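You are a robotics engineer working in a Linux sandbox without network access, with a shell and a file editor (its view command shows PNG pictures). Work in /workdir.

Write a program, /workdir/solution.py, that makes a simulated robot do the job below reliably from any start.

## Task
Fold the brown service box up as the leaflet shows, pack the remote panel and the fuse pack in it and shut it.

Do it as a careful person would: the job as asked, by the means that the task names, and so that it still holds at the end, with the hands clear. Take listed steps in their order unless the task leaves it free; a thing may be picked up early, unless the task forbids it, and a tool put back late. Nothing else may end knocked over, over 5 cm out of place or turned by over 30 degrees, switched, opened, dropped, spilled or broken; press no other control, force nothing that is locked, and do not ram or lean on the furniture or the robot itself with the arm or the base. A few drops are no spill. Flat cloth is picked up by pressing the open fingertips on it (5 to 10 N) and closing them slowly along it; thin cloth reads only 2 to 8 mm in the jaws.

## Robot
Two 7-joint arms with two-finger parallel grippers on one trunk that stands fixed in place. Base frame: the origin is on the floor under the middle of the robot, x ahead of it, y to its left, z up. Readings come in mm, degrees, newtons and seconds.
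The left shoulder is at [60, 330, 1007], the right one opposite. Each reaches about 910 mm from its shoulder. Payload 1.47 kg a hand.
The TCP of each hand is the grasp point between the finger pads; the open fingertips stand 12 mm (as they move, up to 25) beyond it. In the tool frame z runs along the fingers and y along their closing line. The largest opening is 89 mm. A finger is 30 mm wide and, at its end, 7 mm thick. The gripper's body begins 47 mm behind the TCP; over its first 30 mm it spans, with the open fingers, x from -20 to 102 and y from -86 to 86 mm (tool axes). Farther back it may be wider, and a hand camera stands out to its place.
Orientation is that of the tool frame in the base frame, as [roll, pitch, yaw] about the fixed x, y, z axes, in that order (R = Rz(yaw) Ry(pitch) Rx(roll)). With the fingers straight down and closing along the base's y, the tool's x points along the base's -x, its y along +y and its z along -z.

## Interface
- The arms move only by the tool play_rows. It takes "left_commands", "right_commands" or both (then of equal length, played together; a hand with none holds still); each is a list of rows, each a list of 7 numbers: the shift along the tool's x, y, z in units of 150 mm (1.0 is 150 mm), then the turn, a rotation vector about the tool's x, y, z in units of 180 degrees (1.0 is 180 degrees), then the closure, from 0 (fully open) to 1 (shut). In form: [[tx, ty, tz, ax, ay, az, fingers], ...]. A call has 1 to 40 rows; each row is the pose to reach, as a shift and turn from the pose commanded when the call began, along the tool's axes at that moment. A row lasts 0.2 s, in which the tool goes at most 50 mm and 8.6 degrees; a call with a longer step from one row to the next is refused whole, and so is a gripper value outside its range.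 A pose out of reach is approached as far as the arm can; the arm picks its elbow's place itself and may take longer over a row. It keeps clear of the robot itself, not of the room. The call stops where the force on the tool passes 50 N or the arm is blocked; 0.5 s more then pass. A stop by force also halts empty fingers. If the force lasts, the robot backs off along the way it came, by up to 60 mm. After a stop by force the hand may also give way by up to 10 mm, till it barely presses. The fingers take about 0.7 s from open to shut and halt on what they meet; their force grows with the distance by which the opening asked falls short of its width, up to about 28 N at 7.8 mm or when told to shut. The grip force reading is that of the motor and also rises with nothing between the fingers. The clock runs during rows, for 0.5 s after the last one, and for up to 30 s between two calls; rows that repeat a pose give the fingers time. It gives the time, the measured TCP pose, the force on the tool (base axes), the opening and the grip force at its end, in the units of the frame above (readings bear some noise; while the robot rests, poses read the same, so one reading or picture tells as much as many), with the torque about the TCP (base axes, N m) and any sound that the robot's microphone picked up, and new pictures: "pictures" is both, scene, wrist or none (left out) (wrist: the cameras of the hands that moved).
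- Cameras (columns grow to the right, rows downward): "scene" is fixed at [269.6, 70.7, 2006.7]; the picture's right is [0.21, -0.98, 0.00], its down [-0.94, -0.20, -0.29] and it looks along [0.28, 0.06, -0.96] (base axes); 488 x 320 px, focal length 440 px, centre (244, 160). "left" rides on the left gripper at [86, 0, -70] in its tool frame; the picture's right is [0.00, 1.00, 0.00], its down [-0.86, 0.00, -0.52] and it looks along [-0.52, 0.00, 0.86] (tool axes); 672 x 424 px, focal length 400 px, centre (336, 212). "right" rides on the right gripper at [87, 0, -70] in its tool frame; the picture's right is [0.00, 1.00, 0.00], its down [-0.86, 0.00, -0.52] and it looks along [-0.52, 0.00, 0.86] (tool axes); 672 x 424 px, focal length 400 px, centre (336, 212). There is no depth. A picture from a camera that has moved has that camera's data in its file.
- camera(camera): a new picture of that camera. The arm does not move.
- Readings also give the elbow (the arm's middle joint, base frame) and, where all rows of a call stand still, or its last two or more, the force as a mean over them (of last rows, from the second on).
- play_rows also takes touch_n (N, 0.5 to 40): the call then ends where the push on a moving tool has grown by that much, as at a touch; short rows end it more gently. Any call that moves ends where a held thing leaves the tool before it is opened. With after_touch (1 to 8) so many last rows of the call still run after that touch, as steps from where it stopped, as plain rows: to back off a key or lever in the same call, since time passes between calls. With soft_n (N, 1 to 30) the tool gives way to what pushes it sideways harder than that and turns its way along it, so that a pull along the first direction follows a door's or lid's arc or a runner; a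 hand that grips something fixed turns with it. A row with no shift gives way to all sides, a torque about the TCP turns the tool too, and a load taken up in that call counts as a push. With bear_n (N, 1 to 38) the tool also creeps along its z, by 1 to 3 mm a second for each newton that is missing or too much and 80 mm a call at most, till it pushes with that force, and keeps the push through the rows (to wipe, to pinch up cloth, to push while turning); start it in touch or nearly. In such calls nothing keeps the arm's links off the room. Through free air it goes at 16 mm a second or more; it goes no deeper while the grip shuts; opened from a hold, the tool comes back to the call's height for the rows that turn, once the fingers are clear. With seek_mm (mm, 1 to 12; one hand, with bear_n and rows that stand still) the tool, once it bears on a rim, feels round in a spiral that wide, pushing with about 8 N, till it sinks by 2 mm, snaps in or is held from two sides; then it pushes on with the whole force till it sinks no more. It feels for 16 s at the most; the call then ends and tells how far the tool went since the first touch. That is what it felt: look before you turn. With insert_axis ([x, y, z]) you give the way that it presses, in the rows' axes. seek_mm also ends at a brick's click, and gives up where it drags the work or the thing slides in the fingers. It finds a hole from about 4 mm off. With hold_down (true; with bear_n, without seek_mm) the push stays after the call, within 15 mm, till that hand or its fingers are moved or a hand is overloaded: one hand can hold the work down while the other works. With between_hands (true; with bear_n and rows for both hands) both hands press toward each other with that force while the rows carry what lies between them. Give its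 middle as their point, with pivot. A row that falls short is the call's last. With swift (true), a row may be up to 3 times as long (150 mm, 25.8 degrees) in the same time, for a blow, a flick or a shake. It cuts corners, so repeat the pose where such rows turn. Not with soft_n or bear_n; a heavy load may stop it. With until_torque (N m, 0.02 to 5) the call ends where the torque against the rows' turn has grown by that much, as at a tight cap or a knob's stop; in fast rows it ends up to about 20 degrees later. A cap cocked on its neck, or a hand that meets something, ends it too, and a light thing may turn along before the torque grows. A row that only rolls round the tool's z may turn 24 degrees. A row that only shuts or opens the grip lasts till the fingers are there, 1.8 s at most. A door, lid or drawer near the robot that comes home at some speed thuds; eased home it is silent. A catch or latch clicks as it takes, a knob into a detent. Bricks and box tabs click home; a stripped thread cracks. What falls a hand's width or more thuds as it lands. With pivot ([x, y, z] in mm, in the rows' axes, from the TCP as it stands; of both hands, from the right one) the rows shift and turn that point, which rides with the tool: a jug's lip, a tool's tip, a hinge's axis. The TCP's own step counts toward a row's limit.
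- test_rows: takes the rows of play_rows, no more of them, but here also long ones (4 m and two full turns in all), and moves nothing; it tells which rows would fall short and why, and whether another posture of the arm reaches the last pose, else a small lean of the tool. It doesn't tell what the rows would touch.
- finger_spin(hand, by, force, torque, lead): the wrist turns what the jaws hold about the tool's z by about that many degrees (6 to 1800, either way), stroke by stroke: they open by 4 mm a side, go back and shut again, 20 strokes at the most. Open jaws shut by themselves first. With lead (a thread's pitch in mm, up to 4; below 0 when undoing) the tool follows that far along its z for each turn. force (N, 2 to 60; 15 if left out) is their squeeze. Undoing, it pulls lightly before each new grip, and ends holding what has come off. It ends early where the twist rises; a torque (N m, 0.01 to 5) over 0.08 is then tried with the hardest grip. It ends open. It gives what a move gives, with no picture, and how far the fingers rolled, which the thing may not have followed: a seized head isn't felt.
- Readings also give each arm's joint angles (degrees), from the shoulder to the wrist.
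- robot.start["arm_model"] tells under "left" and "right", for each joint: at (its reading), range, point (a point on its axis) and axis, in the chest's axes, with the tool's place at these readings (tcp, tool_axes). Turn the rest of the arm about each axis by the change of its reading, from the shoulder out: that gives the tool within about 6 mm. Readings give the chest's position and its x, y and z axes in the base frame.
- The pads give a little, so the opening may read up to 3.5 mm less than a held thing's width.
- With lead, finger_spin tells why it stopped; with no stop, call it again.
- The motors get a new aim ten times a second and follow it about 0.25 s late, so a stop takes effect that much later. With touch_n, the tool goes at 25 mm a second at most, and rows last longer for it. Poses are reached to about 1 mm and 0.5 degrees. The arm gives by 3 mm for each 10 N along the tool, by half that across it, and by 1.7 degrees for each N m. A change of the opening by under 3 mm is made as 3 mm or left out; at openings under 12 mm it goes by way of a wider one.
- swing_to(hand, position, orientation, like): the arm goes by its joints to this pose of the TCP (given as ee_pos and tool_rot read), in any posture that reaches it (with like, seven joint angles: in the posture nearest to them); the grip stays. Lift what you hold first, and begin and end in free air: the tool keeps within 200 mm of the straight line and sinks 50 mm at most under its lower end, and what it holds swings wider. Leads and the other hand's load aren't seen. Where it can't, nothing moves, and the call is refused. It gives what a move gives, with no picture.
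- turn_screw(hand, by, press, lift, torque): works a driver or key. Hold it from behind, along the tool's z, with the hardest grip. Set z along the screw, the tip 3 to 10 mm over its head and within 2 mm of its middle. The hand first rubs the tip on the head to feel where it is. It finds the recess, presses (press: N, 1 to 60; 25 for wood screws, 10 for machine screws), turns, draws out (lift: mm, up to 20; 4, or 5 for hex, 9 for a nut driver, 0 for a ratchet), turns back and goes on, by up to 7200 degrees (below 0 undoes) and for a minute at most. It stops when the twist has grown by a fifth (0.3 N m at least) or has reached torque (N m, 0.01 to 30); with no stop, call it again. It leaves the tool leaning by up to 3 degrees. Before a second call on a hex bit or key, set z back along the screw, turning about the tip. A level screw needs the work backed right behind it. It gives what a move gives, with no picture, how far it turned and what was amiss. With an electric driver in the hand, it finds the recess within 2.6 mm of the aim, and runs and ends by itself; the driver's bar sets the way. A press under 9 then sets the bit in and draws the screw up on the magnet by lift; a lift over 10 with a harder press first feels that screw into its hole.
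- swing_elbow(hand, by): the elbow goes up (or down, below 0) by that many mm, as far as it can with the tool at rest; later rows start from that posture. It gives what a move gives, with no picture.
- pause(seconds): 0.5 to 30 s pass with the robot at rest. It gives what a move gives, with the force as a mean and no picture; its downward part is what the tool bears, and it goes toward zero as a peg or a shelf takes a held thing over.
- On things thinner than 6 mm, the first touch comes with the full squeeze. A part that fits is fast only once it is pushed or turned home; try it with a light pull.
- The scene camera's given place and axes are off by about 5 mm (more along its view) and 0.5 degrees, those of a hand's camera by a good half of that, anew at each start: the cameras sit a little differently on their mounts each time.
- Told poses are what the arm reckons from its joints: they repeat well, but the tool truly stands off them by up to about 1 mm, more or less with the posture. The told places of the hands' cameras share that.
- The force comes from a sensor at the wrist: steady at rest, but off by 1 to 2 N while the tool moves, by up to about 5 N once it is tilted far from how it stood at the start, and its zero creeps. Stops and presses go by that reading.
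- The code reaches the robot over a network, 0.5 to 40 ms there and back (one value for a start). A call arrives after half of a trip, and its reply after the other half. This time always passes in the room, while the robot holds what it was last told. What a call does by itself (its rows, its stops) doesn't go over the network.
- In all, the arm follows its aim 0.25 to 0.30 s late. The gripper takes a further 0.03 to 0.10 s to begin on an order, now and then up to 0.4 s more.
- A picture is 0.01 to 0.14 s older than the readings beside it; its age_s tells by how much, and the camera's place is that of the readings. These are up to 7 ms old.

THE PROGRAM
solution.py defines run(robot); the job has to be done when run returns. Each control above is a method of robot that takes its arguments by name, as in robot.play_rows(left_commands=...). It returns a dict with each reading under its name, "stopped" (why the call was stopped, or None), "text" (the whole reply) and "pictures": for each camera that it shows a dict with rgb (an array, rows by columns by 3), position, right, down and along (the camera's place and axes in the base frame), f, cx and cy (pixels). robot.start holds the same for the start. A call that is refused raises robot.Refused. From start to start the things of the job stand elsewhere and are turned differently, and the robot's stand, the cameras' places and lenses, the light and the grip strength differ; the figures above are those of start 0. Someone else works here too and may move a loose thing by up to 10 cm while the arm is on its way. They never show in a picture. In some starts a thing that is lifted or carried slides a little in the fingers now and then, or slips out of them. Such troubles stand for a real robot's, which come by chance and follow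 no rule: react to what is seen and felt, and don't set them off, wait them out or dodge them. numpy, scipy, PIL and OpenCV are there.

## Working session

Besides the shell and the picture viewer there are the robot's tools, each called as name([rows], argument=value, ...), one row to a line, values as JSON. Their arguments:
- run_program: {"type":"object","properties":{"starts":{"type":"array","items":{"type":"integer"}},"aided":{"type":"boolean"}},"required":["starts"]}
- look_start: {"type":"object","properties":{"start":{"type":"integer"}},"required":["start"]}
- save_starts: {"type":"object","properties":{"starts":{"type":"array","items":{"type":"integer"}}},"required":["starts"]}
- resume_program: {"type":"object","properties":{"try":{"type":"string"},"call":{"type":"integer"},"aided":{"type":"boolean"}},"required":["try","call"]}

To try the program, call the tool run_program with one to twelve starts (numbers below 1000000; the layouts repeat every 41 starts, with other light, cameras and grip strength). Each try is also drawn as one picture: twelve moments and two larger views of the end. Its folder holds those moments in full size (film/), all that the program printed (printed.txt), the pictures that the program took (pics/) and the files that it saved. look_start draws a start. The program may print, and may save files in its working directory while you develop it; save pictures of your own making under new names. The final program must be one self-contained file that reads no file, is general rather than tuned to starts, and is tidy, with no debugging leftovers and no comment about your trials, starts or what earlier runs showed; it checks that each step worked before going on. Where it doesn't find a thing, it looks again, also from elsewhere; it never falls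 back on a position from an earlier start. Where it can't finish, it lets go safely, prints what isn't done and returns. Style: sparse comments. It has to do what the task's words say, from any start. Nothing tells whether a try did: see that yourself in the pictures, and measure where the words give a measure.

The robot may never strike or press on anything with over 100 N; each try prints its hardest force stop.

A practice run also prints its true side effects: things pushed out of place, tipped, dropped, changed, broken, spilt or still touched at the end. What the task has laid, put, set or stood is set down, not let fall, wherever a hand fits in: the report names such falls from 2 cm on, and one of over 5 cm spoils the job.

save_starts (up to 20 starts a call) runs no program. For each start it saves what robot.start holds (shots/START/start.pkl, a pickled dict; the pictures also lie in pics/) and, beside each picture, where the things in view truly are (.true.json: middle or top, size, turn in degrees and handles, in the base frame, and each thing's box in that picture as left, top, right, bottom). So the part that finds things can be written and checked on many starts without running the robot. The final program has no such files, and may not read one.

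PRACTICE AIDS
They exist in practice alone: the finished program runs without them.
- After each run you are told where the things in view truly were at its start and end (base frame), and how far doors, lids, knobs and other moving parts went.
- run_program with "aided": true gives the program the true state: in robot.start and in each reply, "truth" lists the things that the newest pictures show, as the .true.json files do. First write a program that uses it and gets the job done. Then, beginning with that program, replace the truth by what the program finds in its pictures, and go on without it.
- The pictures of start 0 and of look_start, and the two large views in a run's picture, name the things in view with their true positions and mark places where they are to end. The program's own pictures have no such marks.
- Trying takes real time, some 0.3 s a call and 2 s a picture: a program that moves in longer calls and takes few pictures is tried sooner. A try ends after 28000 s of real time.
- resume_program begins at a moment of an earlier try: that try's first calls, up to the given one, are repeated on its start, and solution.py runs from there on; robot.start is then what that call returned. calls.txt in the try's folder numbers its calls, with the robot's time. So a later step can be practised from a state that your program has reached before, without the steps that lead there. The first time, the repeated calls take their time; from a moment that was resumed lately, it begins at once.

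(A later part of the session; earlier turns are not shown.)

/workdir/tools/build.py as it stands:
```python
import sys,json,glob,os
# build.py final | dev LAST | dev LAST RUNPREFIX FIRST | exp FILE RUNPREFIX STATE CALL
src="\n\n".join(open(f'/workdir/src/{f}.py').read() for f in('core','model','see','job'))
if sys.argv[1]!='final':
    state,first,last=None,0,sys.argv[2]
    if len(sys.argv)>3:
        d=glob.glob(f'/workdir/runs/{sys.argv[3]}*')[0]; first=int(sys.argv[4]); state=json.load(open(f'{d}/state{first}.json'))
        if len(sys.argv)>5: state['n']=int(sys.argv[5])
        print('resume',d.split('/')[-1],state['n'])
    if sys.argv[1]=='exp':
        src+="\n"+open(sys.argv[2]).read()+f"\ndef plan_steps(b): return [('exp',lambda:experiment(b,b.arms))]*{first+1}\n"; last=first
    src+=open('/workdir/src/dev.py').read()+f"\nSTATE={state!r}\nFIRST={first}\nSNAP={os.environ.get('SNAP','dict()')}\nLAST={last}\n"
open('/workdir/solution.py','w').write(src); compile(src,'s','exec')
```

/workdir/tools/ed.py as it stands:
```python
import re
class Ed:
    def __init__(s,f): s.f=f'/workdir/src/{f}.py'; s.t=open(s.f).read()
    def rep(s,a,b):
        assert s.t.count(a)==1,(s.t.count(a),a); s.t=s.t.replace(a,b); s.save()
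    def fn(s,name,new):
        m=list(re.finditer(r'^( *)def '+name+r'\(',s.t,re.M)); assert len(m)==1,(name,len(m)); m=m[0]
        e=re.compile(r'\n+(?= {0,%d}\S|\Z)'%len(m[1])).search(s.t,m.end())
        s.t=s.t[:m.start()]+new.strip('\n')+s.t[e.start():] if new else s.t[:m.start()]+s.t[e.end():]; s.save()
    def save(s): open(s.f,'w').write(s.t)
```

```bash
cd /workdir && sed -n 431,1000p src/job.py
```

```text
    def raise_front(self):
        hand, holder = self.bench.front_hand, self.bench.lid_hand
        taken, grip = self.prop(-50, -186)
        arc = [self.finger(hand, (-50, -81.5 - 90 * cos(a), 90 * sin(a)), (0, sin(a), cos(a)), 52)
               for a in range(30, 91, 15)]
        self.arms.go(holder, lifted(grip, -2), speed=8)
        self.arms.go(hand, *arc, arc[-1], speed=15)
        self.arms.go(hand, *arc[::-1], *[self.finger(hand, (-50, -205, z), UP, 52) for z in (50, 110)], speed=25)
        self.release(holder, taken)

    def on_ears(self, x, y, z, tilt=0):
        return self.bench.box.frame.tip((x, y, z), (-tan(tilt), 0, -1), (0, 1, 0), JAW)

    def stand_sides(self):
        """One finger on each back ear, the far one first, pulls the sides upright and holds the box."""
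        hand = self.bench.lid_hand
        way = [self.on_ears(*stage) for stage in ((10, 88, 130, 11), (10, 88, 76, 11), (8, 88, 64, 11),
                                                  (-6, 87, 57, 11), (-8, 86, 53, 6), (-4, 85, 49), (0, 82, 43))]
        self.arms.go(hand, *way[:2])
        self.arms.go(hand, *way[2:], speed=5)
        self.arms.press(hand, 9)

    def roll_front(self):
        hand, holder, box = self.bench.front_hand, self.bench.lid_hand, self.bench.box

        def pushing(wall, top, inner, lean, gap):
            bent = box.folded({"front wall": wall, "wall top": top, "inner wall": inner})
            point, push = bent.outside("inner wall", 0, -170)
            back = np.array([0, cos(lean), sin(lean)])
            return self.astride(*(point - 7 * back * np.clip(0.5 + 2 * back @ push, 0, 1))[1:], lean, gap)

        if self.arms.clicks >= 2:
            return
        if box.angles["wall top"]:
            way = [self.astride(y + gap * cos(lean), 22 + gap * sin(lean), lean, gap) for y, lean, gap in (
                (-130, 45, JAW), (-86, 45, JAW), (-86, 45, 62), (-86, 30, 54), (-86, 16, 48))]
        else:
            way = [pushing(*stage) for stage in (
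                (min(box.angles["front wall"] - 6, 40), 0, 0, 60, 0), (50, 0, 0, 58, 0), (65, 2, 2, 54, 0),
                (80, 4, 4, 48, 24), (90, 12, 8, 40, 52), (90, 30, 10, 32, 54), (90, 50, 10, 24, 54),
                (90, 70, 10, 20, 54), (90, 85, 15, 16, 52))]
        behind = way[0]._replace(p=way[0].p + box.frame.vector((0, -30, 0)))
        self.stand_sides()
        self.arms.go(hand, lifted(behind, 90), behind)
        self.arms.go(hand, *way, pushing(90, 90, 30, 14, 44), pushing(90, 90, 50, 10, 34),
                     pushing(90, 90, 64, 8, 26), self.astride(-53.5, 8, 4, 31), speed=8)
        self.bench.box = box.folded({"wall top": 53, "inner wall": 42})
        # Sides pulled past upright would get under the wall top and jam it.
        self.arms.go(holder, *[self.on_ears(0, 79, 43)] * 2, speed=8)
        self.lock_tabs()
        self.bench.box = box.folded({"wall top": 84, "inner wall": 96})
        self.let_go(*HANDS)

    def lock_tabs(self):
        """Rocking nips ease the tabs over the base, a stroke down sets them in their slots, a press clicks them home."""
        hand = self.bench.front_hand
        for _ in range(8):
            width = np.clip(self.arms.width(hand), 14, 24)
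            nip = [self.astride(max(width - 90, -73.5), 8, lean, width - 10) for lean in (-4, -4, -2, 0, 2, 2)]
            self.arms.go(hand, *[self.astride(width - 83, 8, -4, width + 5)] * 2, *nip)
            if self.arms.width(hand) < 11.5:
                break
        else:
            self.arms.go(hand, *[self.astride(-36, z, 0, 60) for z in (12, 12, 12, 120)], speed=15)
            raise Failed("the inner wall does not go down")
        self.arms.go(hand, *[self.astride(-75 + lean / 3, z, lean, 6.5) for z, lean in (
            (8, 0), (8, 0), (8, 0), (8, 0), (4, -2), (2, -5), (1, -2), (0, 2), (-2, -2), (-2, -5), (-2, 0), (5, 0))])
        self.arms.go(hand, *[self.astride(-66, z, 0, 24) for z in (6, 6, 6, 6, 66)], speed=15)
        self.arms.go(hand, *[self.astride(-76, z, 0) for z in (66, 66, 66, 51)], speed=5)
        for newtons in (12, 22, 32):
            self.arms.press(hand, newtons)
            if self.arms.clicks >= 2:
                return
        raise Failed("the tabs did not click into their slots")

    def raise_back(self):
        """Pins the back wall down and tips the tray up against it; lifting the lid might bend the wrong crease."""
        hand, holder = self.bench.front_hand, self.bench.lid_hand
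        if self.bench.box.angles["back wall"] < 20:
            self.prop(0, -83)
            self.release(holder, self.arms.shifted(holder, DOWN * 4))
            self.hold(holder, 0, 114, 14, lean=60)
            arc = [self.finger(hand, (0, 81.5 - 150 * cos(a), 150 * sin(a)), (0, sin(a), cos(a)), 52)
                   for a in np.linspace(18, 88, 8)]
            self.arms.go(hand, *arc, arc[-1], speed=20)
            self.arms.go(hand, *arc[:0:-1], *[self.finger(hand, (0, -90, z), UP, 52) for z in (80, 205)], speed=25)
            self.arms.go(holder, *[self.finger(holder, (0, y, z), lean=60) for y, z in (
                (114, 10), (150, 90), (230, 200))], speed=20)
        self.lay_open()

    def lay_open(self):
        """Lays the lid out again, so that the table can back the next folds."""
        hand, holder = self.bench.lid_hand, self.bench.front_hand
        self.arms.go(holder, *[self.finger(holder, (-5, y, z), lean=lean)
                               for y, z, lean in ((35, 190, 5), (35, 50, 5), (20, 10, 10), (0, 4, 30))], speed=20)
        self.arms.press(holder, 16)
        down = [self.finger(hand, (0, 81.5 + 115 * cos(a), CARD + 115 * sin(a)), lean=8) for a in np.linspace(64, 5, 6)]
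        self.arms.go(hand, lifted(down[0], 80), *down, *down[::-1][:4], lifted(down[2], 90), speed=25)
        self.let_go(holder)

    def on_lid(self, angle):
        return self.finger(self.bench.front_hand, (5, 81.5 + 95 * cos(angle), CARD + 1 + 95 * sin(angle)), lean=25)

    def lay_lid(self, hover, way):
        """Keeps the lid just off the table while the other hand gets under its edge, then presses it flat."""
        hand, holder = self.bench.lid_hand, self.bench.front_hand
        self.arms.go(holder, lifted(self.on_lid(40), 100), *[self.on_lid(a) for a in (40, 25, 16, hover)])
        ways = {holder: [self.on_lid(a) for a in (1, -3, -7)]}
        if way:
            self.arms.go(hand, *way[:-4])
            self.arms.go(hand, way[-4], speed=10)
            ways[hand] = way[-3:]
        self.arms.move(ways, speed=4)
        self.arms.press(holder, 20)

    def free_lid(self):
        way = [self.on_lid(a) for a in (3, 12, 24, 40)]
        self.arms.go(self.bench.front_hand, *way, lifted(way[-1], 90), speed=25)

    def wing(self, name):
        """A wing must end nearly square, to pass inside the side and yet rub on it."""
        hand, angle = self.bench.lid_hand, self.bench.box.angles[name]
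        way = [self.pad(hand, x * np.sign(PANELS[name].hinge[0]), 245, z) for x, z in (
            (122, 90), (138, 36), (138, 6), (113, 6), (113, 6), (111, 6), (108, 6))]
        self.lay_lid(7, way if angle <= 22 else [])
        self.wing_bend[name] += 6 * (angle > 65)
        self.turn_in(hand, name, 245, self.wing_bend[name])
        self.free_lid()

    def flap(self):
        hand = self.bench.lid_hand
        way = [self.finger(hand, (0, y, 26), UP, 55) for y in (345, 312, 312, 309, 302)]
        arc = [self.finger(hand, (0, 283.4 + 32 * cos(a), 1.4 + 32 * sin(a)), (0, -sin(a), cos(a)), 55)
               for a in np.linspace(55, 124, 7)]
        self.lay_lid(10, [lifted(way[0], 84), *way])
        self.arms.go(hand, *arc, arc[-1], speed=10)
        self.arms.go(hand, *arc[:1:-1], lifted(arc[1], 80), speed=15)
        self.free_lid()

    def spread_sides(self):
        """Sides that lean inwards would stop the wings."""
        hand = self.bench.front_hand
        for s in (1, -1):
            grip = self.on_side(hand, self.bench.box.frame, s, -10, tilt=4 * s)
            self.take(hand, grip)
            self.release(hand, grip)

    def pry_back_wall(self):
        """A lid that is creased already would only bend further, so the fingertips wedge in under the wall itself."""
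        hand, box = self.bench.lid_hand, self.bench.box
        wall, lid = box.angles["back wall"], box.angles["lid"]

        def wedge(wall, lid, y, away=0):
            point, push = box.folded({"back wall": wall, "lid": lid}).outside("lid", 0, y)
            pose = self.finger(hand, point + (0, away, 0), push, 45, camera=0)
            return lifted(pose, max(TABLE + 24 - pose.p[2], 0))

        upright = max(90 - wall, lid)
        entry = [wedge(wall, lid, 270, 50), *[wedge(wall, a, 270) for a in np.linspace(lid, upright, 4)]]
        arc = [wedge(a, 0, 123) for a in np.linspace(wall + 6, 88, 9)]
        self.hold_at(self.bench.front_hand, self.astride(-74, 59, 55), 16)
        self.arms.go(hand, lifted(entry[0], 120), *entry, wedge(wall, upright, 131), speed=22)
        self.arms.go(hand, *arc, *arc[-1:] * 8, *arc[:3:-1], lifted(wedge(40, 0, 123, 70), 40), speed=8)
        self.let_go(*HANDS)

    def shut(self):
        """One hand swings the lid over; the other holds the box, then nudges the flap past the front wall."""
        hand, helper, box = self.bench.lid_hand, self.bench.front_hand, self.bench.box
        wall, lid = box.angles["back wall"], box.angles["lid"]

        def behind(wall, lid, y, away=0):
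            point, push = box.folded({"back wall": wall, "lid": lid}).outside("lid", 0, y)
            return self.finger(hand, np.maximum(point + (0, away, 0), (0, -99, 27)), push, 53)

        def raising(angle, away=0):
            """The finger goes as near to the hinge as the hand fits, so that the back wall rises, not the lid."""
            y = np.interp(angle + lid, (55, 68, 80, 92), (272, 225, 180, 150))
            return behind(angle, lid, y - (lid > 25) * (90 - angle) / 5, away)

        def closing(angle, wall=90):
            """The fingertips roll over from one corner to the other; sliding would drag the box out of shape."""
            return behind(wall, angle, 232 - 14 * np.tanh(7 * sin(wall + angle - 127)))

        def ease(*way, newtons=9):
            if self.arms.go(hand, *way, touch_n=newtons):
                raise Failed("the lid catches on something")

        if lid > 25 > wall:
            return self.pry_back_wall()
        if wall + lid > 168:
            self.arms.go(hand, lifted(closing(70), 90), closing(70))
        else:
            entry = [behind(wall - 8, lid, 320), raising(wall - 8)] if wall + lid < 60 else [raising(wall, 70)]
            self.spread_sides()
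            self.hold_at(helper, self.astride(-74, 59, 55), 12)
            self.arms.go(hand, lifted(entry[0], 120), *entry, speed=22)
            ease(*map(raising, np.linspace(wall, 90, 12)), newtons=18)
            if lid < 25:
                self.arms.go(hand, *[raising(90)] * 6, *[raising(a - lid) for a in (88, 80, 68)],
                             *[closing(lid, a - lid) for a in (60, 70, 80)], speed=15)
            ease(*map(closing, np.linspace(lid + 5, max(lid + 5, 52), 9)))
            self.arms.go(helper, self.arms.shifted(helper, UP * 10), self.astride(-108, 84, 55), speed=10)
            ease(closing(63), closing(71))
            nudge = [self.astride(y, z, 55) for y, z in ((-83, 75), (-61, 66), (-66, 64), (-76, 64), (-100, 64))]
            self.arms.move({hand: [closing(a) for a in (71, 71, 76, 80)], helper: nudge}, speed=6)
        ease(*[closing(a) for a in (82, 85, 87)])
        self.arms.go(hand, behind(91, 89, 218), *[behind(93, 89.5, 218)] * 2, speed=5)
        # Only friction holds the lid, so it must not be let spring.
        self.arms.go(hand, behind(92, 84, 218), speed=0.7)
        self.let_go(*HANDS)


class Packer:
    """Carries the items with the right hand, low over the table."""

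    SLOTS = dict(zip(ITEMS, (33, -35)))
    LEAN = 15

    def __init__(self, bench):
        self.bench, self.arms = bench, bench.arms

    def scan(self, *items):
        """Looks over the table to the right of the box until it has seen the items."""
        bench, views = self.bench, []
        for depth, along in ((200, -230), (200, -480), (300, -60), (80, -60), (330, -350), (150, 80)):
            x, y, _ = bench.edge.point((depth, along, 0))
            views += bench.views({"right": bench.overhead(np.clip(x, 440, 740), y)})
            places = {item: find_item(views, item, bench.edge) for item in items}
            if all(places.values()) and len(views) > 1:
                bench.items.update(places)
                return views
        raise Failed("not found on the table: " + ", ".join(item.name for item in items if not places[item]))

    def grasp(self, item):
        """The least slanted grip across the item that the arm reaches."""
        frame = self.bench.items[item]
        outward = self.arms.outward("right", frame.origin)
        for skew, lean in product((0, 15, -15, 30, -30), (self.LEAN, 28, 40)):
            ahead = level(frame.yaw + skew)
            ahead *= np.sign(ahead @ outward)
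            gap = JAW if skew else item.size[1] + 22
            pose = Frame(frame.origin, 0).tip(UP * (5.5 + 12 * sin(lean)), DOWN + ahead * tan(lean), ahead, gap)
            if self.arms.reaches("right", pose):
                return pose
        raise Failed(f"the {item.name} is out of reach")

    def holds(self, item):
        return abs(self.arms.width("right") - item.size[1] - 2) < 6.5

    def pick(self, item):
        for _ in range(6):
            before, grip = self.bench.items[item], self.grasp(item)
            hover = Pose(grip.p - level(heading(grip.R[:, 0])) * 50 + UP * 120, grip.R, JAW)
            now = find_item(self.bench.views({"right": hover}), item, self.bench.edge)
            if not now:
                self.scan(item)
                continue
            self.bench.items[item] = now
            if np.linalg.norm(now.origin - before.origin) > 25:
                continue
            grip = self.grasp(item)
            self.arms.go("right", lifted(grip, 70), lifted(grip, 26))
            if not self.arms.go("right", grip, touch_n=5):
                shut = grip._replace(gap=item.size[1] - 8)
                self.arms.go("right", *[shut] * 4, lifted(shut, 12), speed=10, loaded=True)
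                if self.holds(item):
                    return shut
            self.arms.go("right", *[self.arms.shifted("right", 0, grip.gap)] * 3, lifted(grip, 90))
        raise Failed(f"the {item.name} could not be picked up")

    def lower(self, pose):
        """Tells whether the held item came all the way down."""
        self.arms.go("right", *[lifted(pose, z) for z in np.arange(5, -5, -1.5)], touch_n=4)
        return (self.arms.measured("right").p - pose.p)[2] < 17

    def carry(self, item, grip, point, spin):
        """Sets the held item down on a point with the camera at a heading, or puts it back if that is blocked."""
        R = turn(UP * np.radians(spin - heading(grip.R[:, 0])))
        down = Pose(point + R @ (grip.p - self.bench.items[item].origin), R @ grip.R, grip.gap)
        card = self.bench.box.rim()

        def clear(pose):
            near = np.linalg.norm((card - pose.p)[:, :2], axis=1) < 90
            return lifted(pose, (card[near, 2] - TABLE + 14).max(initial=32))

        there = [clear(between(grip, down, t)) for t in np.linspace(0, 1, 16)]
        for way, end in ((there, down), (there[::-1], grip)):
            self.arms.go("right", *way, speed=25, loaded=True)
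            if not self.holds(item) or self.lower(end):
                break
        ajar = self.arms.shifted("right", UP, max(self.arms.width("right"), item.size[1]) + 9)
        self.arms.go("right", *[ajar] * 4, lifted(ajar, 10), lifted(ajar, 30), lifted(ajar, 130))

    def limit(self):
        """How far to the right the hands go while they fold."""
        ends = self.bench.workplace(self.bench.box.frame).point([(0, -187, 0), (0, 324, 0)])
        return min(self.bench.edge.local(ends)[:, 1]) - 130

    def put_aside(self, item, views):
        bench, limit = self.bench, self.limit()
        room = clearance(views, bench.edge, bench.box, ignore=16)
        spots = [bench.edge.point((depth, along, 0)) for depth in range(90, 260, 20)
                 for along in np.arange(limit - 20, limit - 300, -20)]
        spots = [p for p in spots if room(p)[0] > 85 and np.linalg.norm(p - self.arms.chain["right"].shoulder) < 720]
        if not spots:
            raise Failed(f"there is no room to put the {item.name} aside")
        spot = min(spots, key=lambda p: np.linalg.norm(p - bench.items[item].origin))
        self.carry(item, self.pick(item), spot, heading(self.arms.outward("right", spot)))

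    def make_room(self):
        bench = self.bench
        bench.rest("left")
        for _ in range(8):
            views = self.scan(*ITEMS)
            along = {item: bench.edge.local(frame.origin)[1] for item, frame in bench.items.items()}
            item = min((item for item in ITEMS if along[item] > self.limit()), key=along.get, default=None)
            if not item:
                return bench.rest("right")
            self.put_aside(item, views)
        raise Failed("the items could not be put aside")

    def is_packed(self, item, place):
        """Whether the item lies in its half of the box, clear of where the wings and the flap go."""
        length, width, _ = item.size
        corners = place.point(block((-length / 2, length / 2), (-width / 2, width / 2), (0,)))
        x, y, _ = self.bench.box.frame.local(corners).T
        return np.abs(x).max() < 70 and np.abs(y).max() < 64 and (x * np.sign(self.SLOTS[item])).min() > 0

    def pack(self):
        bench = self.bench
        for _ in range(10):
            views = bench.look()
            places = {item: find_item(views, item, bench.edge) for item in ITEMS}
            item = next((i for i in ITEMS if not (places[i] and self.is_packed(i, places[i]))), None)
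            if not item:
                return
            Folder(bench).square_up()
            bench.rest("left")
            views = self.scan(item)
            if -self.grasp(item).R[2, 2] < cos(self.LEAN + 5):
                self.put_aside(item, views)
                continue
            grip = self.pick(item)
            if np.linalg.norm(grip.p - bench.box.frame.origin) > 250:
                bench.look_down()
                bench.rest("left")
            frame = bench.box.frame
            self.carry(item, grip, frame.point((self.SLOTS[item], 0, CARD)), frame.yaw + 90)
        raise Failed("the items do not both lie in the box")


def plan_steps(bench):
    folder, packer = Folder(bench), Packer(bench)

    def fold(zone, wanted, action, *arguments):
        return partial(folder.fold, zone, partial(action, *arguments), wanted)

    def pair(name, span):
        return {"far " + name: span, "near " + name: span}

    sprung, upright, square = (52, 82), (80, 100), (78.5, 95)
    return [
        ("find the box", bench.survey),
        ("make room", packer.make_room),
        ("measure the left camera", partial(bench.calibrate, "left")),
        ("bring the box to the table's edge", Shifter(bench).to_edge),
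        ("measure the right camera", partial(bench.calibrate, "right")),
        ("raise the far side", fold(ROCKING, {"far side": sprung}, folder.far_side)),
        ("raise the near side", fold(OVERHANGING, {"near side": sprung}, folder.near_side)),
        ("fold the front ears in", fold(ANYWHERE, pair("front ear", (58, 110)), folder.ears, -1)),
        ("fold the back ears in", fold(ANYWHERE, pair("back ear", (62, 110)), folder.ears, 1)),
        ("raise the front wall", fold(ANYWHERE, {"front wall": (28, 62)}, folder.raise_front)),
        ("roll it over the ears", fold(ANYWHERE, {"front wall": upright, **pair("side", upright)}, folder.roll_front)),
        ("raise the back wall", fold(ANYWHERE, {"back wall": (7, 28), "lid": (-9, 20)}, folder.raise_back)),
        ("fold the far wing in", fold(ANYWHERE, {"far wing": square}, folder.wing, "far wing")),
        ("fold the near wing in", fold(ON_TABLE, {"near wing": square}, folder.wing, "near wing")),
        ("fold the flap in", fold(ON_TABLE, {"flap": (50, 84)}, folder.flap)),
        ("pack the remote panel and the fuse pack", packer.pack),
        ("shut the lid", fold(ON_TABLE, {"lid": (84, 104), "back wall": upright}, folder.shut)),
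        ("take the hands away", partial(bench.rest, *HANDS)),
    ]


def run(robot):
    bench = Bench(robot)
    steps = plan_steps(bench)
    for done, (_, step) in enumerate(steps):
        try:
            step()
        except (Failed, robot.Refused) as failure:
            bench.arms.give_up()
            print(f"Stopped: {failure}. Not done: " + "; ".join(name for name, _ in steps[done:]) + ".")
            return
    print("The box is folded, packed and shut.")
```

```bash
cd /workdir && cat src/see.py
```

```text
Item = namedtuple("Item", "name size")
ITEMS = REMOTE, FUSES = Item("remote panel", (96.0, 50.0, 22.0)), Item("fuse pack", (80.0, 46.0, 24.0))


def disc(radius):
    return cv2.getStructuringElement(cv2.MORPH_ELLIPSE, (2 * radius + 1, 2 * radius + 1))


def grown(mask, radius):
    return cv2.dilate(mask.astype(np.uint8), disc(radius)) > 0


def opened(mask, radius):
    return cv2.morphologyEx(mask.astype(np.uint8), cv2.MORPH_OPEN, disc(radius)) > 0


def sample(image, pixels):
    pixels = np.clip(pixels, -9, 9999).astype(np.float32)
    return cv2.remap(image.astype(np.float32), pixels[..., 0], pixels[..., 1], cv2.INTER_LINEAR)


def painted(shape, polygons):
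    mask = np.zeros(shape, np.uint8)
    for polygon in polygons:
        cv2.fillPoly(mask, [np.round(np.clip(polygon, -9999, 9999) * 8).astype(np.int32)], 1, shift=3)
    return mask > 0


def block(x, y, z):
    return np.array([(a, b, c) for a in x for b in y for c in z], float)


def hand_blocks(pose):
    """Boxes round the fingers, their links, the body, the camera and the wrist."""
    half, tip = pose.gap / 2, tip_length(pose.gap)
    blocks = [block((-19, 19), (s * (half - 4), s * (half + 18)), (tip - 45, tip + 4)) for s in (1, -1)]
    blocks += [block((-22, 22), (s * (half - 4), s * (half + 45)), (tip - 60, tip - 35)) for s in (1, -1)]
    blocks += [block((-40, 40), (-60 - half, 60 + half), (-150, -25)), block((30, 115), (-32, 32), (-130, -50)),
               block((-65, 65), (-65, 65), (-300, -90))]
    return [pose.p + corners @ pose.R.T for corners in blocks]


class View:
    """A hand camera's picture. Its mount holds the shift and turn by which the camera sits off its told place."""

    def __init__(self, hand, picture, poses, mount):
        self.hand, self.mount = hand, mount
        self.told_place = np.array(picture["position"], float)
        self.told_axes = np.array([picture["right"], picture["down"], picture["along"]], float).T
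        self.focal, self.centre = picture["f"], np.array([picture["cx"], picture["cy"]]) - 0.5
        self.rgb = cv2.GaussianBlur(picture["rgb"].astype(np.float32), (0, 0), 0.8)
        self.shape = self.rgb.shape[:2]
        self.light = self.rgb.max(axis=2)
        self.red, self.blue = (np.log((self.rgb[..., c] + 6) / (self.rgb[..., 1] + 6)) for c in (0, 2))
        blocks = [b for h, pose in poses.items() for b in hand_blocks(pose)[:4 if h == hand else None]]
        hulls = [cv2.convexHull(self.project(b).astype(np.float32))[:, 0] for b in blocks
                 if ((b - self.told_place) @ self.told_axes[:, 2]).max() > 20]
        self.seen = ~painted(self.shape, hulls)
        self.card = (self.red > -0.07) & (self.blue < -0.1) & (self.blue > -0.45) & (self.light > 45) & self.seen
        self.table = (self.red < -0.2) & (self.light > 55) & self.seen

    def project(self, points):
        q = ((points - self.told_place) @ self.told_axes - self.mount[:3]) @ turn(np.radians(self.mount[3:]))
        return self.centre + self.focal * q[..., :2] / np.maximum(q[..., 2:], 10)

    def place(self):
        return self.told_place + self.told_axes @ self.mount[:3]

    def ground(self, pixels, z=TABLE):
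        rays = np.concatenate([(pixels - self.centre) / self.focal, np.ones_like(pixels[..., :1])], axis=-1)
        rays = rays @ (self.told_axes @ turn(np.radians(self.mount[3:]))).T
        return self.place() + rays * (z - self.place()[2]) / np.minimum(rays[..., 2:], -0.05)

    def faces(self, box):
        """The corners of each panel's face that is turned towards the camera."""
        eye, placings, faces = box.frame.local(self.place()), box.placings(), []
        for name, panel in PANELS.items():
            R, shift = placings[name]
            corners = np.c_[panel.outline, np.full(len(panel.outline), CARD / 2)] @ R.T + shift
            faces.append(corners + R[:, 2] * CARD / 2 * np.tanh((eye - corners[0]) @ R[:, 2] / 10))
        pixels = self.project(box.frame.point(np.vstack(faces)))
        return np.split(pixels, np.cumsum([len(face) for face in faces])[:-1])

    def outline(self, box):
        return painted(self.shape, self.faces(box))


class Plan:
    """A grid on the table top."""

    def __init__(self, cell):
        self.cell, self.corner = cell, np.array([150.0, -800.0])
        x, y = np.meshgrid(np.arange(150, 1050, cell), np.arange(-800, 900, cell))
        self.points = np.dstack([x, y, np.full(x.shape, TABLE)])

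    def of(self, view, mask):
        return sample(mask, view.project(self.points)) > 0.5

    def at(self, values, points):
        return sample(values, (np.reshape(points, (1, -1, 3))[..., :2] - self.corner) / self.cell)[0]


def find_edge(views):
    """The table's front edge, as a frame whose x leads into the table."""
    plan, points = Plan(2), []
    for view in views:
        top = opened(plan.of(view, view.table), 4)
        floor = plan.of(view, view.seen & ~grown(view.card, 3) & ~view.table)
        for row, first in enumerate(top.argmax(axis=1)):
            if first > 12 and floor[row, first - 12:first - 1].all():
                points.append(plan.points[row, first, :2])
    points = np.reshape(points, (-1, 2))
    best = np.zeros(len(points), bool)
    for yaw in np.arange(-25, 25, 0.25):
        depth = points @ level(yaw)[:2]
        near = np.abs(depth - depth[::5, None]) < 4
        best = max([best, *near], key=np.sum)
    if best.sum() < 40 or np.ptp(points[best, 1]) < 200:
        return None
    slope, x = np.polyfit(points[best, 1], points[best, 0], 1)
    rim = 5.0
    return Frame((x - rim, 0), -np.degrees(np.arctan(slope)))


def clearance(views, edge, box, ignore=0, assume_unseen=False):
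    """A function that tells how far points on the table are from anything but the box and lines up to a width."""
    plan = Plan(4)
    free = ~np.any([plan.of(view, view.seen) for view in views], axis=0) & assume_unseen
    free |= edge.local(plan.points)[..., 0] < 16
    for view in views:
        free |= plan.of(view, view.table | grown(view.outline(box), 3))
    blocked = opened(~free, ignore // 8) if ignore else ~free
    distance = np.minimum(cv2.distanceTransform((~blocked).astype(np.uint8), cv2.DIST_L2, 5), 999) * plan.cell
    return lambda points: plan.at(distance, points)


def search_box(views, box, yaws):
    """The place anywhere on the table where the box's outline best matches the card in the pictures."""
    plan, reach, best = Plan(6), 75, (-np.inf, box.frame)
    votes = [plan.of(v, v.card) * 2.0 - plan.of(v, v.seen) for v in views]
    for yaw in yaws:
        turned, score = Box(Frame(box.frame.origin, yaw, box.frame.side), box.angles), 0
        for view, vote in zip(views, votes):
            shadows = [(view.ground(face) - box.frame.origin)[:, :2] / plan.cell + reach for face in view.faces(turned)]
            shadow = painted((2 * reach + 1,) * 2, shadows)
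            kernel = 1.5 * shadow - 0.5 * grown(shadow, 2)
            score = score + cv2.filter2D(vote.astype(np.float32), -1, kernel, borderType=cv2.BORDER_CONSTANT)
        if score.max() > best[0]:
            best = score.max(), Frame(plan.points.reshape(-1, 3)[score.argmax()], yaw, box.frame.side)
    return Box(best[1], box.angles)


def shows_card(views, box):
    """Whether a good part of the box is in view and has the colour of card."""
    inside = np.concatenate([view.card[view.outline(box) & view.seen] for view in views])
    return inside.sum() > 0.75 * max(len(inside), 40000)


def search_angle(views, box, name):
    def misfit(angle):
        trial = box.folded({name: angle})
        wrong = sum(np.count_nonzero((v.outline(trial) ^ v.card) & v.seen) for v in views)
        return wrong + 2 * abs(angle - box.angles[name])

    return box.folded({name: min(np.linspace(0, 93 if name == "lid" else 136, 18), key=misfit)})


class Border:
    """Points on the box's outline in one view, and where the card's border lies beside each of them."""

    def __init__(self, view, box, reach):
        self.view = view
        faces = view.faces(box)
        starts = np.cumsum([0] + [len(face) for face in faces])
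        corners, rows = np.vstack(faces), []
        for start, face in zip(starts, faces):
            for i in range(len(face)):
                j = (i + 1) % len(face)
                length = np.linalg.norm(face[j] - face[i])
                rows += [(start + i, start + j, t / length) for t in np.arange(4, length - 3, 5)]
        first, second, share = np.reshape(rows, (-1, 3)).T
        self.first, self.second, self.share = first.astype(int), second.astype(int), share[:, None]
        points = self.points(box)
        normals = (corners[self.second] - corners[self.first])[:, ::-1] * (1, -1)
        normals /= np.linalg.norm(normals, axis=1, keepdims=True)

        def across(image, steps):
            return sample(image, points[:, None] + np.asarray(steps)[..., None] * normals[:, None])

        covered = painted(view.shape, faces)
        normals[across(covered, [3])[:, 0] > 0.5] *= -1
        usable = (across(covered, [3, 6, 9]).max(axis=1) < 0.5) & (across(covered, [-3, -5]).min(axis=1) > 0.5)
        steps = np.arange(-reach - 3, reach + 4)
        card = across(view.card, steps)
        ends = sum(card[:, k:k + 2 * reach + 2] * (1 if k < 3 else -1) for k in range(6)) > 2.2
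        nearest = np.where(ends, np.abs(steps[2:-3] + 0.5), np.inf).argmin(axis=1)
        fine = steps[2:-3][nearest, None] + 0.5 + np.linspace(-3.5, 3.5, 15)
        colours = across(view.rgb, fine)
        contrast = colours[:, 0] - colours[:, -1]
        inside = np.einsum("nsc,nc->ns", colours - colours[:, -1:], contrast) / ((contrast ** 2).sum(1)[:, None] + 1)
        offset = fine[:, 0] - 0.25 + 0.5 * np.clip(3 * inside - 1, 0, 1).sum(axis=1)
        self.visible = usable & (across(view.seen, [-4, 0, 4]).min(axis=1) > 0.5)
        self.found = self.visible & ends.any(axis=1) & (across(view.seen, fine).min(axis=1) > 0.5)
        self.normals, self.targets = normals, points + offset[:, None] * normals

    def points(self, box):
        corners = np.vstack(self.view.faces(box))
        return corners[self.first] * (1 - self.share) + corners[self.second] * self.share

    def errors(self, box):
        return ((self.points(box) - self.targets) * self.normals).sum(axis=1)[self.found]


def fit_box(views, box, creases=(), calibrate=False):
    """Fits the box's outline to the pictures. Gives the box and the share of its outline that was found."""
    mounts = list({v.hand: v.mount for v in views}.values()) if calibrate else []
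    guess = np.r_[box.frame.origin[:2], box.frame.yaw, [box.angles[c] for c in creases], np.zeros(6 * len(mounts))]
    spread = np.r_[50, 50, 20, [8] * len(creases), [1, 1, 1, 0.15, 0.15, 0.15] * len(mounts)]
    values = np.concatenate([guess[:3 + len(creases)], *mounts])

    def build(values):
        for mount, row in zip(mounts, values[3 + len(creases):].reshape(-1, 6)):
            mount[:] = row
        return Box(Frame(values[:2], values[2], box.frame.side), {**box.angles, **dict(zip(creases, values[3:]))})

    def errors(values):
        trial = build(values)
        return np.concatenate([border.errors(trial) for border in borders])

    for reach in (24, 16, 10, 6, 4, 3):
        borders = [Border(view, build(values), reach) for view in views]
        error = errors(values)
        slopes = np.column_stack([(errors(values + step) - error) / 0.05 for step in 0.05 * np.eye(len(values))])
        change = np.zeros(len(values))
        for _ in range(5):
            weighted = slopes.T / (1 + ((error + slopes @ change) * 4 / reach) ** 2)
            change = np.linalg.solve(weighted @ slopes + np.diag(spread ** -2.0),
                                     (guess - values) / spread ** 2 - weighted @ error)
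        values = values + change
    matched = np.count_nonzero(np.abs(errors(values)) < 2.5)
    return build(values), matched / max(sum(border.visible.sum() for border in borders), 80)


def match_face(view, item, blob):
    """Fits the remote's face, a pale screen and a red button on a dark ground, round a red blob."""
    x, y = np.meshgrid(np.arange(-29, 45, 1.5), np.arange(-21.75, 22, 1.5))
    face = np.dstack([x, y, np.full(x.shape, item.size[2])])
    inside = np.minimum(16.3 - np.abs(x - 23), 17.7 - np.abs(y)), 8 - np.hypot(x + 14.5, y)
    pattern = np.column_stack([np.clip(depth / 3 + 0.5, 0, 1).ravel() for depth in inside])
    pattern -= pattern.mean(axis=0)
    solver = np.linalg.pinv(pattern)

    def errors(values):
        colours = sample(view.rgb, view.project(Frame(values, values[2]).point(face))).reshape(-1, 3)
        colours -= colours.mean(axis=0)
        shades = solver @ colours
        shades[0] = np.maximum(shades[0], 0)
        return (colours - pattern @ shades).ravel() / (np.linalg.norm(colours) + 1e-6)

    button = view.ground(blob, TABLE + item.size[2]).mean(axis=0)
    guess = min((np.r_[(button + 14.5 * level(yaw))[:2], yaw] for yaw in range(0, 360, 10)),
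                key=lambda values: np.linalg.norm(errors(values)))
    values = refine(errors, guess)
    return values, np.linalg.norm(errors(values)) / 0.62


def match_block(view, item, blob):
    """Fits the outline of a block of the item's size to a blob."""
    length, width, height = item.size
    corners = block((-length / 2, length / 2), (-width / 2, width / 2), (0, height))
    directions = np.array([level(a)[:2] for a in range(0, 360, 10)]).T
    extent = (blob @ directions).max(axis=0)
    centre, _, yaw = cv2.minAreaRect(view.ground(blob, TABLE + height / 2)[:, :2].astype(np.float32))
    scale = np.linalg.norm(np.r_[centre, TABLE] - view.place()) / view.focal

    def errors(values):
        gaps = scale * ((view.project(Frame(values, values[2]).point(corners)) @ directions).max(axis=0) - extent)
        return 2 * np.arcsinh((gaps - np.clip(gaps.mean(), -2, 2)) / 2)

    values = min((refine(errors, np.r_[centre, yaw + extra]) for extra in (0, 90)),
                 key=lambda values: np.linalg.norm(errors(values)))
    return values, np.abs(errors(values)).mean() / 2.6


def refine(errors, values):
    for _ in range(10):
        slopes = np.column_stack([errors(values + step) - errors(values - step) for step in np.eye(len(values)) / 2])
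        values = values - np.clip(np.linalg.lstsq(slopes, errors(values), rcond=None)[0], -5, 5)
    return values


def find_item(views, item, edge):
    """The item's frame, x along its length, from the view that shows it best."""
    found = []
    for view, tint in product(views, (0.45, 0.3, 0.18)):
        if item is REMOTE:
            mask, match = (view.red + np.minimum(view.blue, 0) > tint), match_face
        else:
            mask, match = (view.blue + np.maximum(view.red, 0) < -tint) & (np.abs(view.red - 0.15) < 0.3), match_block
        mask = opened(mask & (view.light > 45) & view.seen, 1)
        _, labels = cv2.connectedComponents(grown(mask, 2).astype(np.uint8))
        hidden = grown(np.pad(~view.seen[1:-1, 1:-1], 1, constant_values=True), 2)
        for label in np.flatnonzero(np.bincount(labels[mask]) > 30):
            blob = mask & (labels == label)
            if not (blob & hidden).any():
                values, misfit = match(view, item, np.argwhere(blob)[:, ::-1].astype(float))
                frame = Frame(values, values[2])
                if misfit < 1 and edge.local(frame.origin)[0] > -40:
                    found.append(((misfit + 0.3) * np.linalg.norm(frame.origin - view.place()), frame))
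    return min(found, key=lambda pair: pair[0])[1] if found else None
```

```bash
cd /workdir && python3 - <<'E'
import sys; sys.path.insert(0,'tools')
from ed import Ed
Ed('job').rep('"""Rocking nips ease the tabs over the base, a stroke down sets them in their slots, a press clicks them home."""','"""Rocking nips ease the tabs over the base, a stroke sets them in their slots, a press clicks them home."""')
E
python3 tools/build.py final && awk 'length > 120 {print FILENAME": "FNR": "length}' solution.py; wc -l solution.py; grep -n "truth\|open(\|pickle\|imwrite\|\.save" solution.py; python3 -m pyflakes solution.py 2>&1 | head; sed -n 485,486p src/job.py; cp -r src src_bak_066
```

```text
1518 solution.py
1213:        self.lay_open()
1215:    def lay_open(self):
python3.13: No module named pyflakes
        """Rocking nips ease the tabs over the base, a stroke sets them in their slots, a press clicks them home."""
        hand = self.bench.front_hand
```

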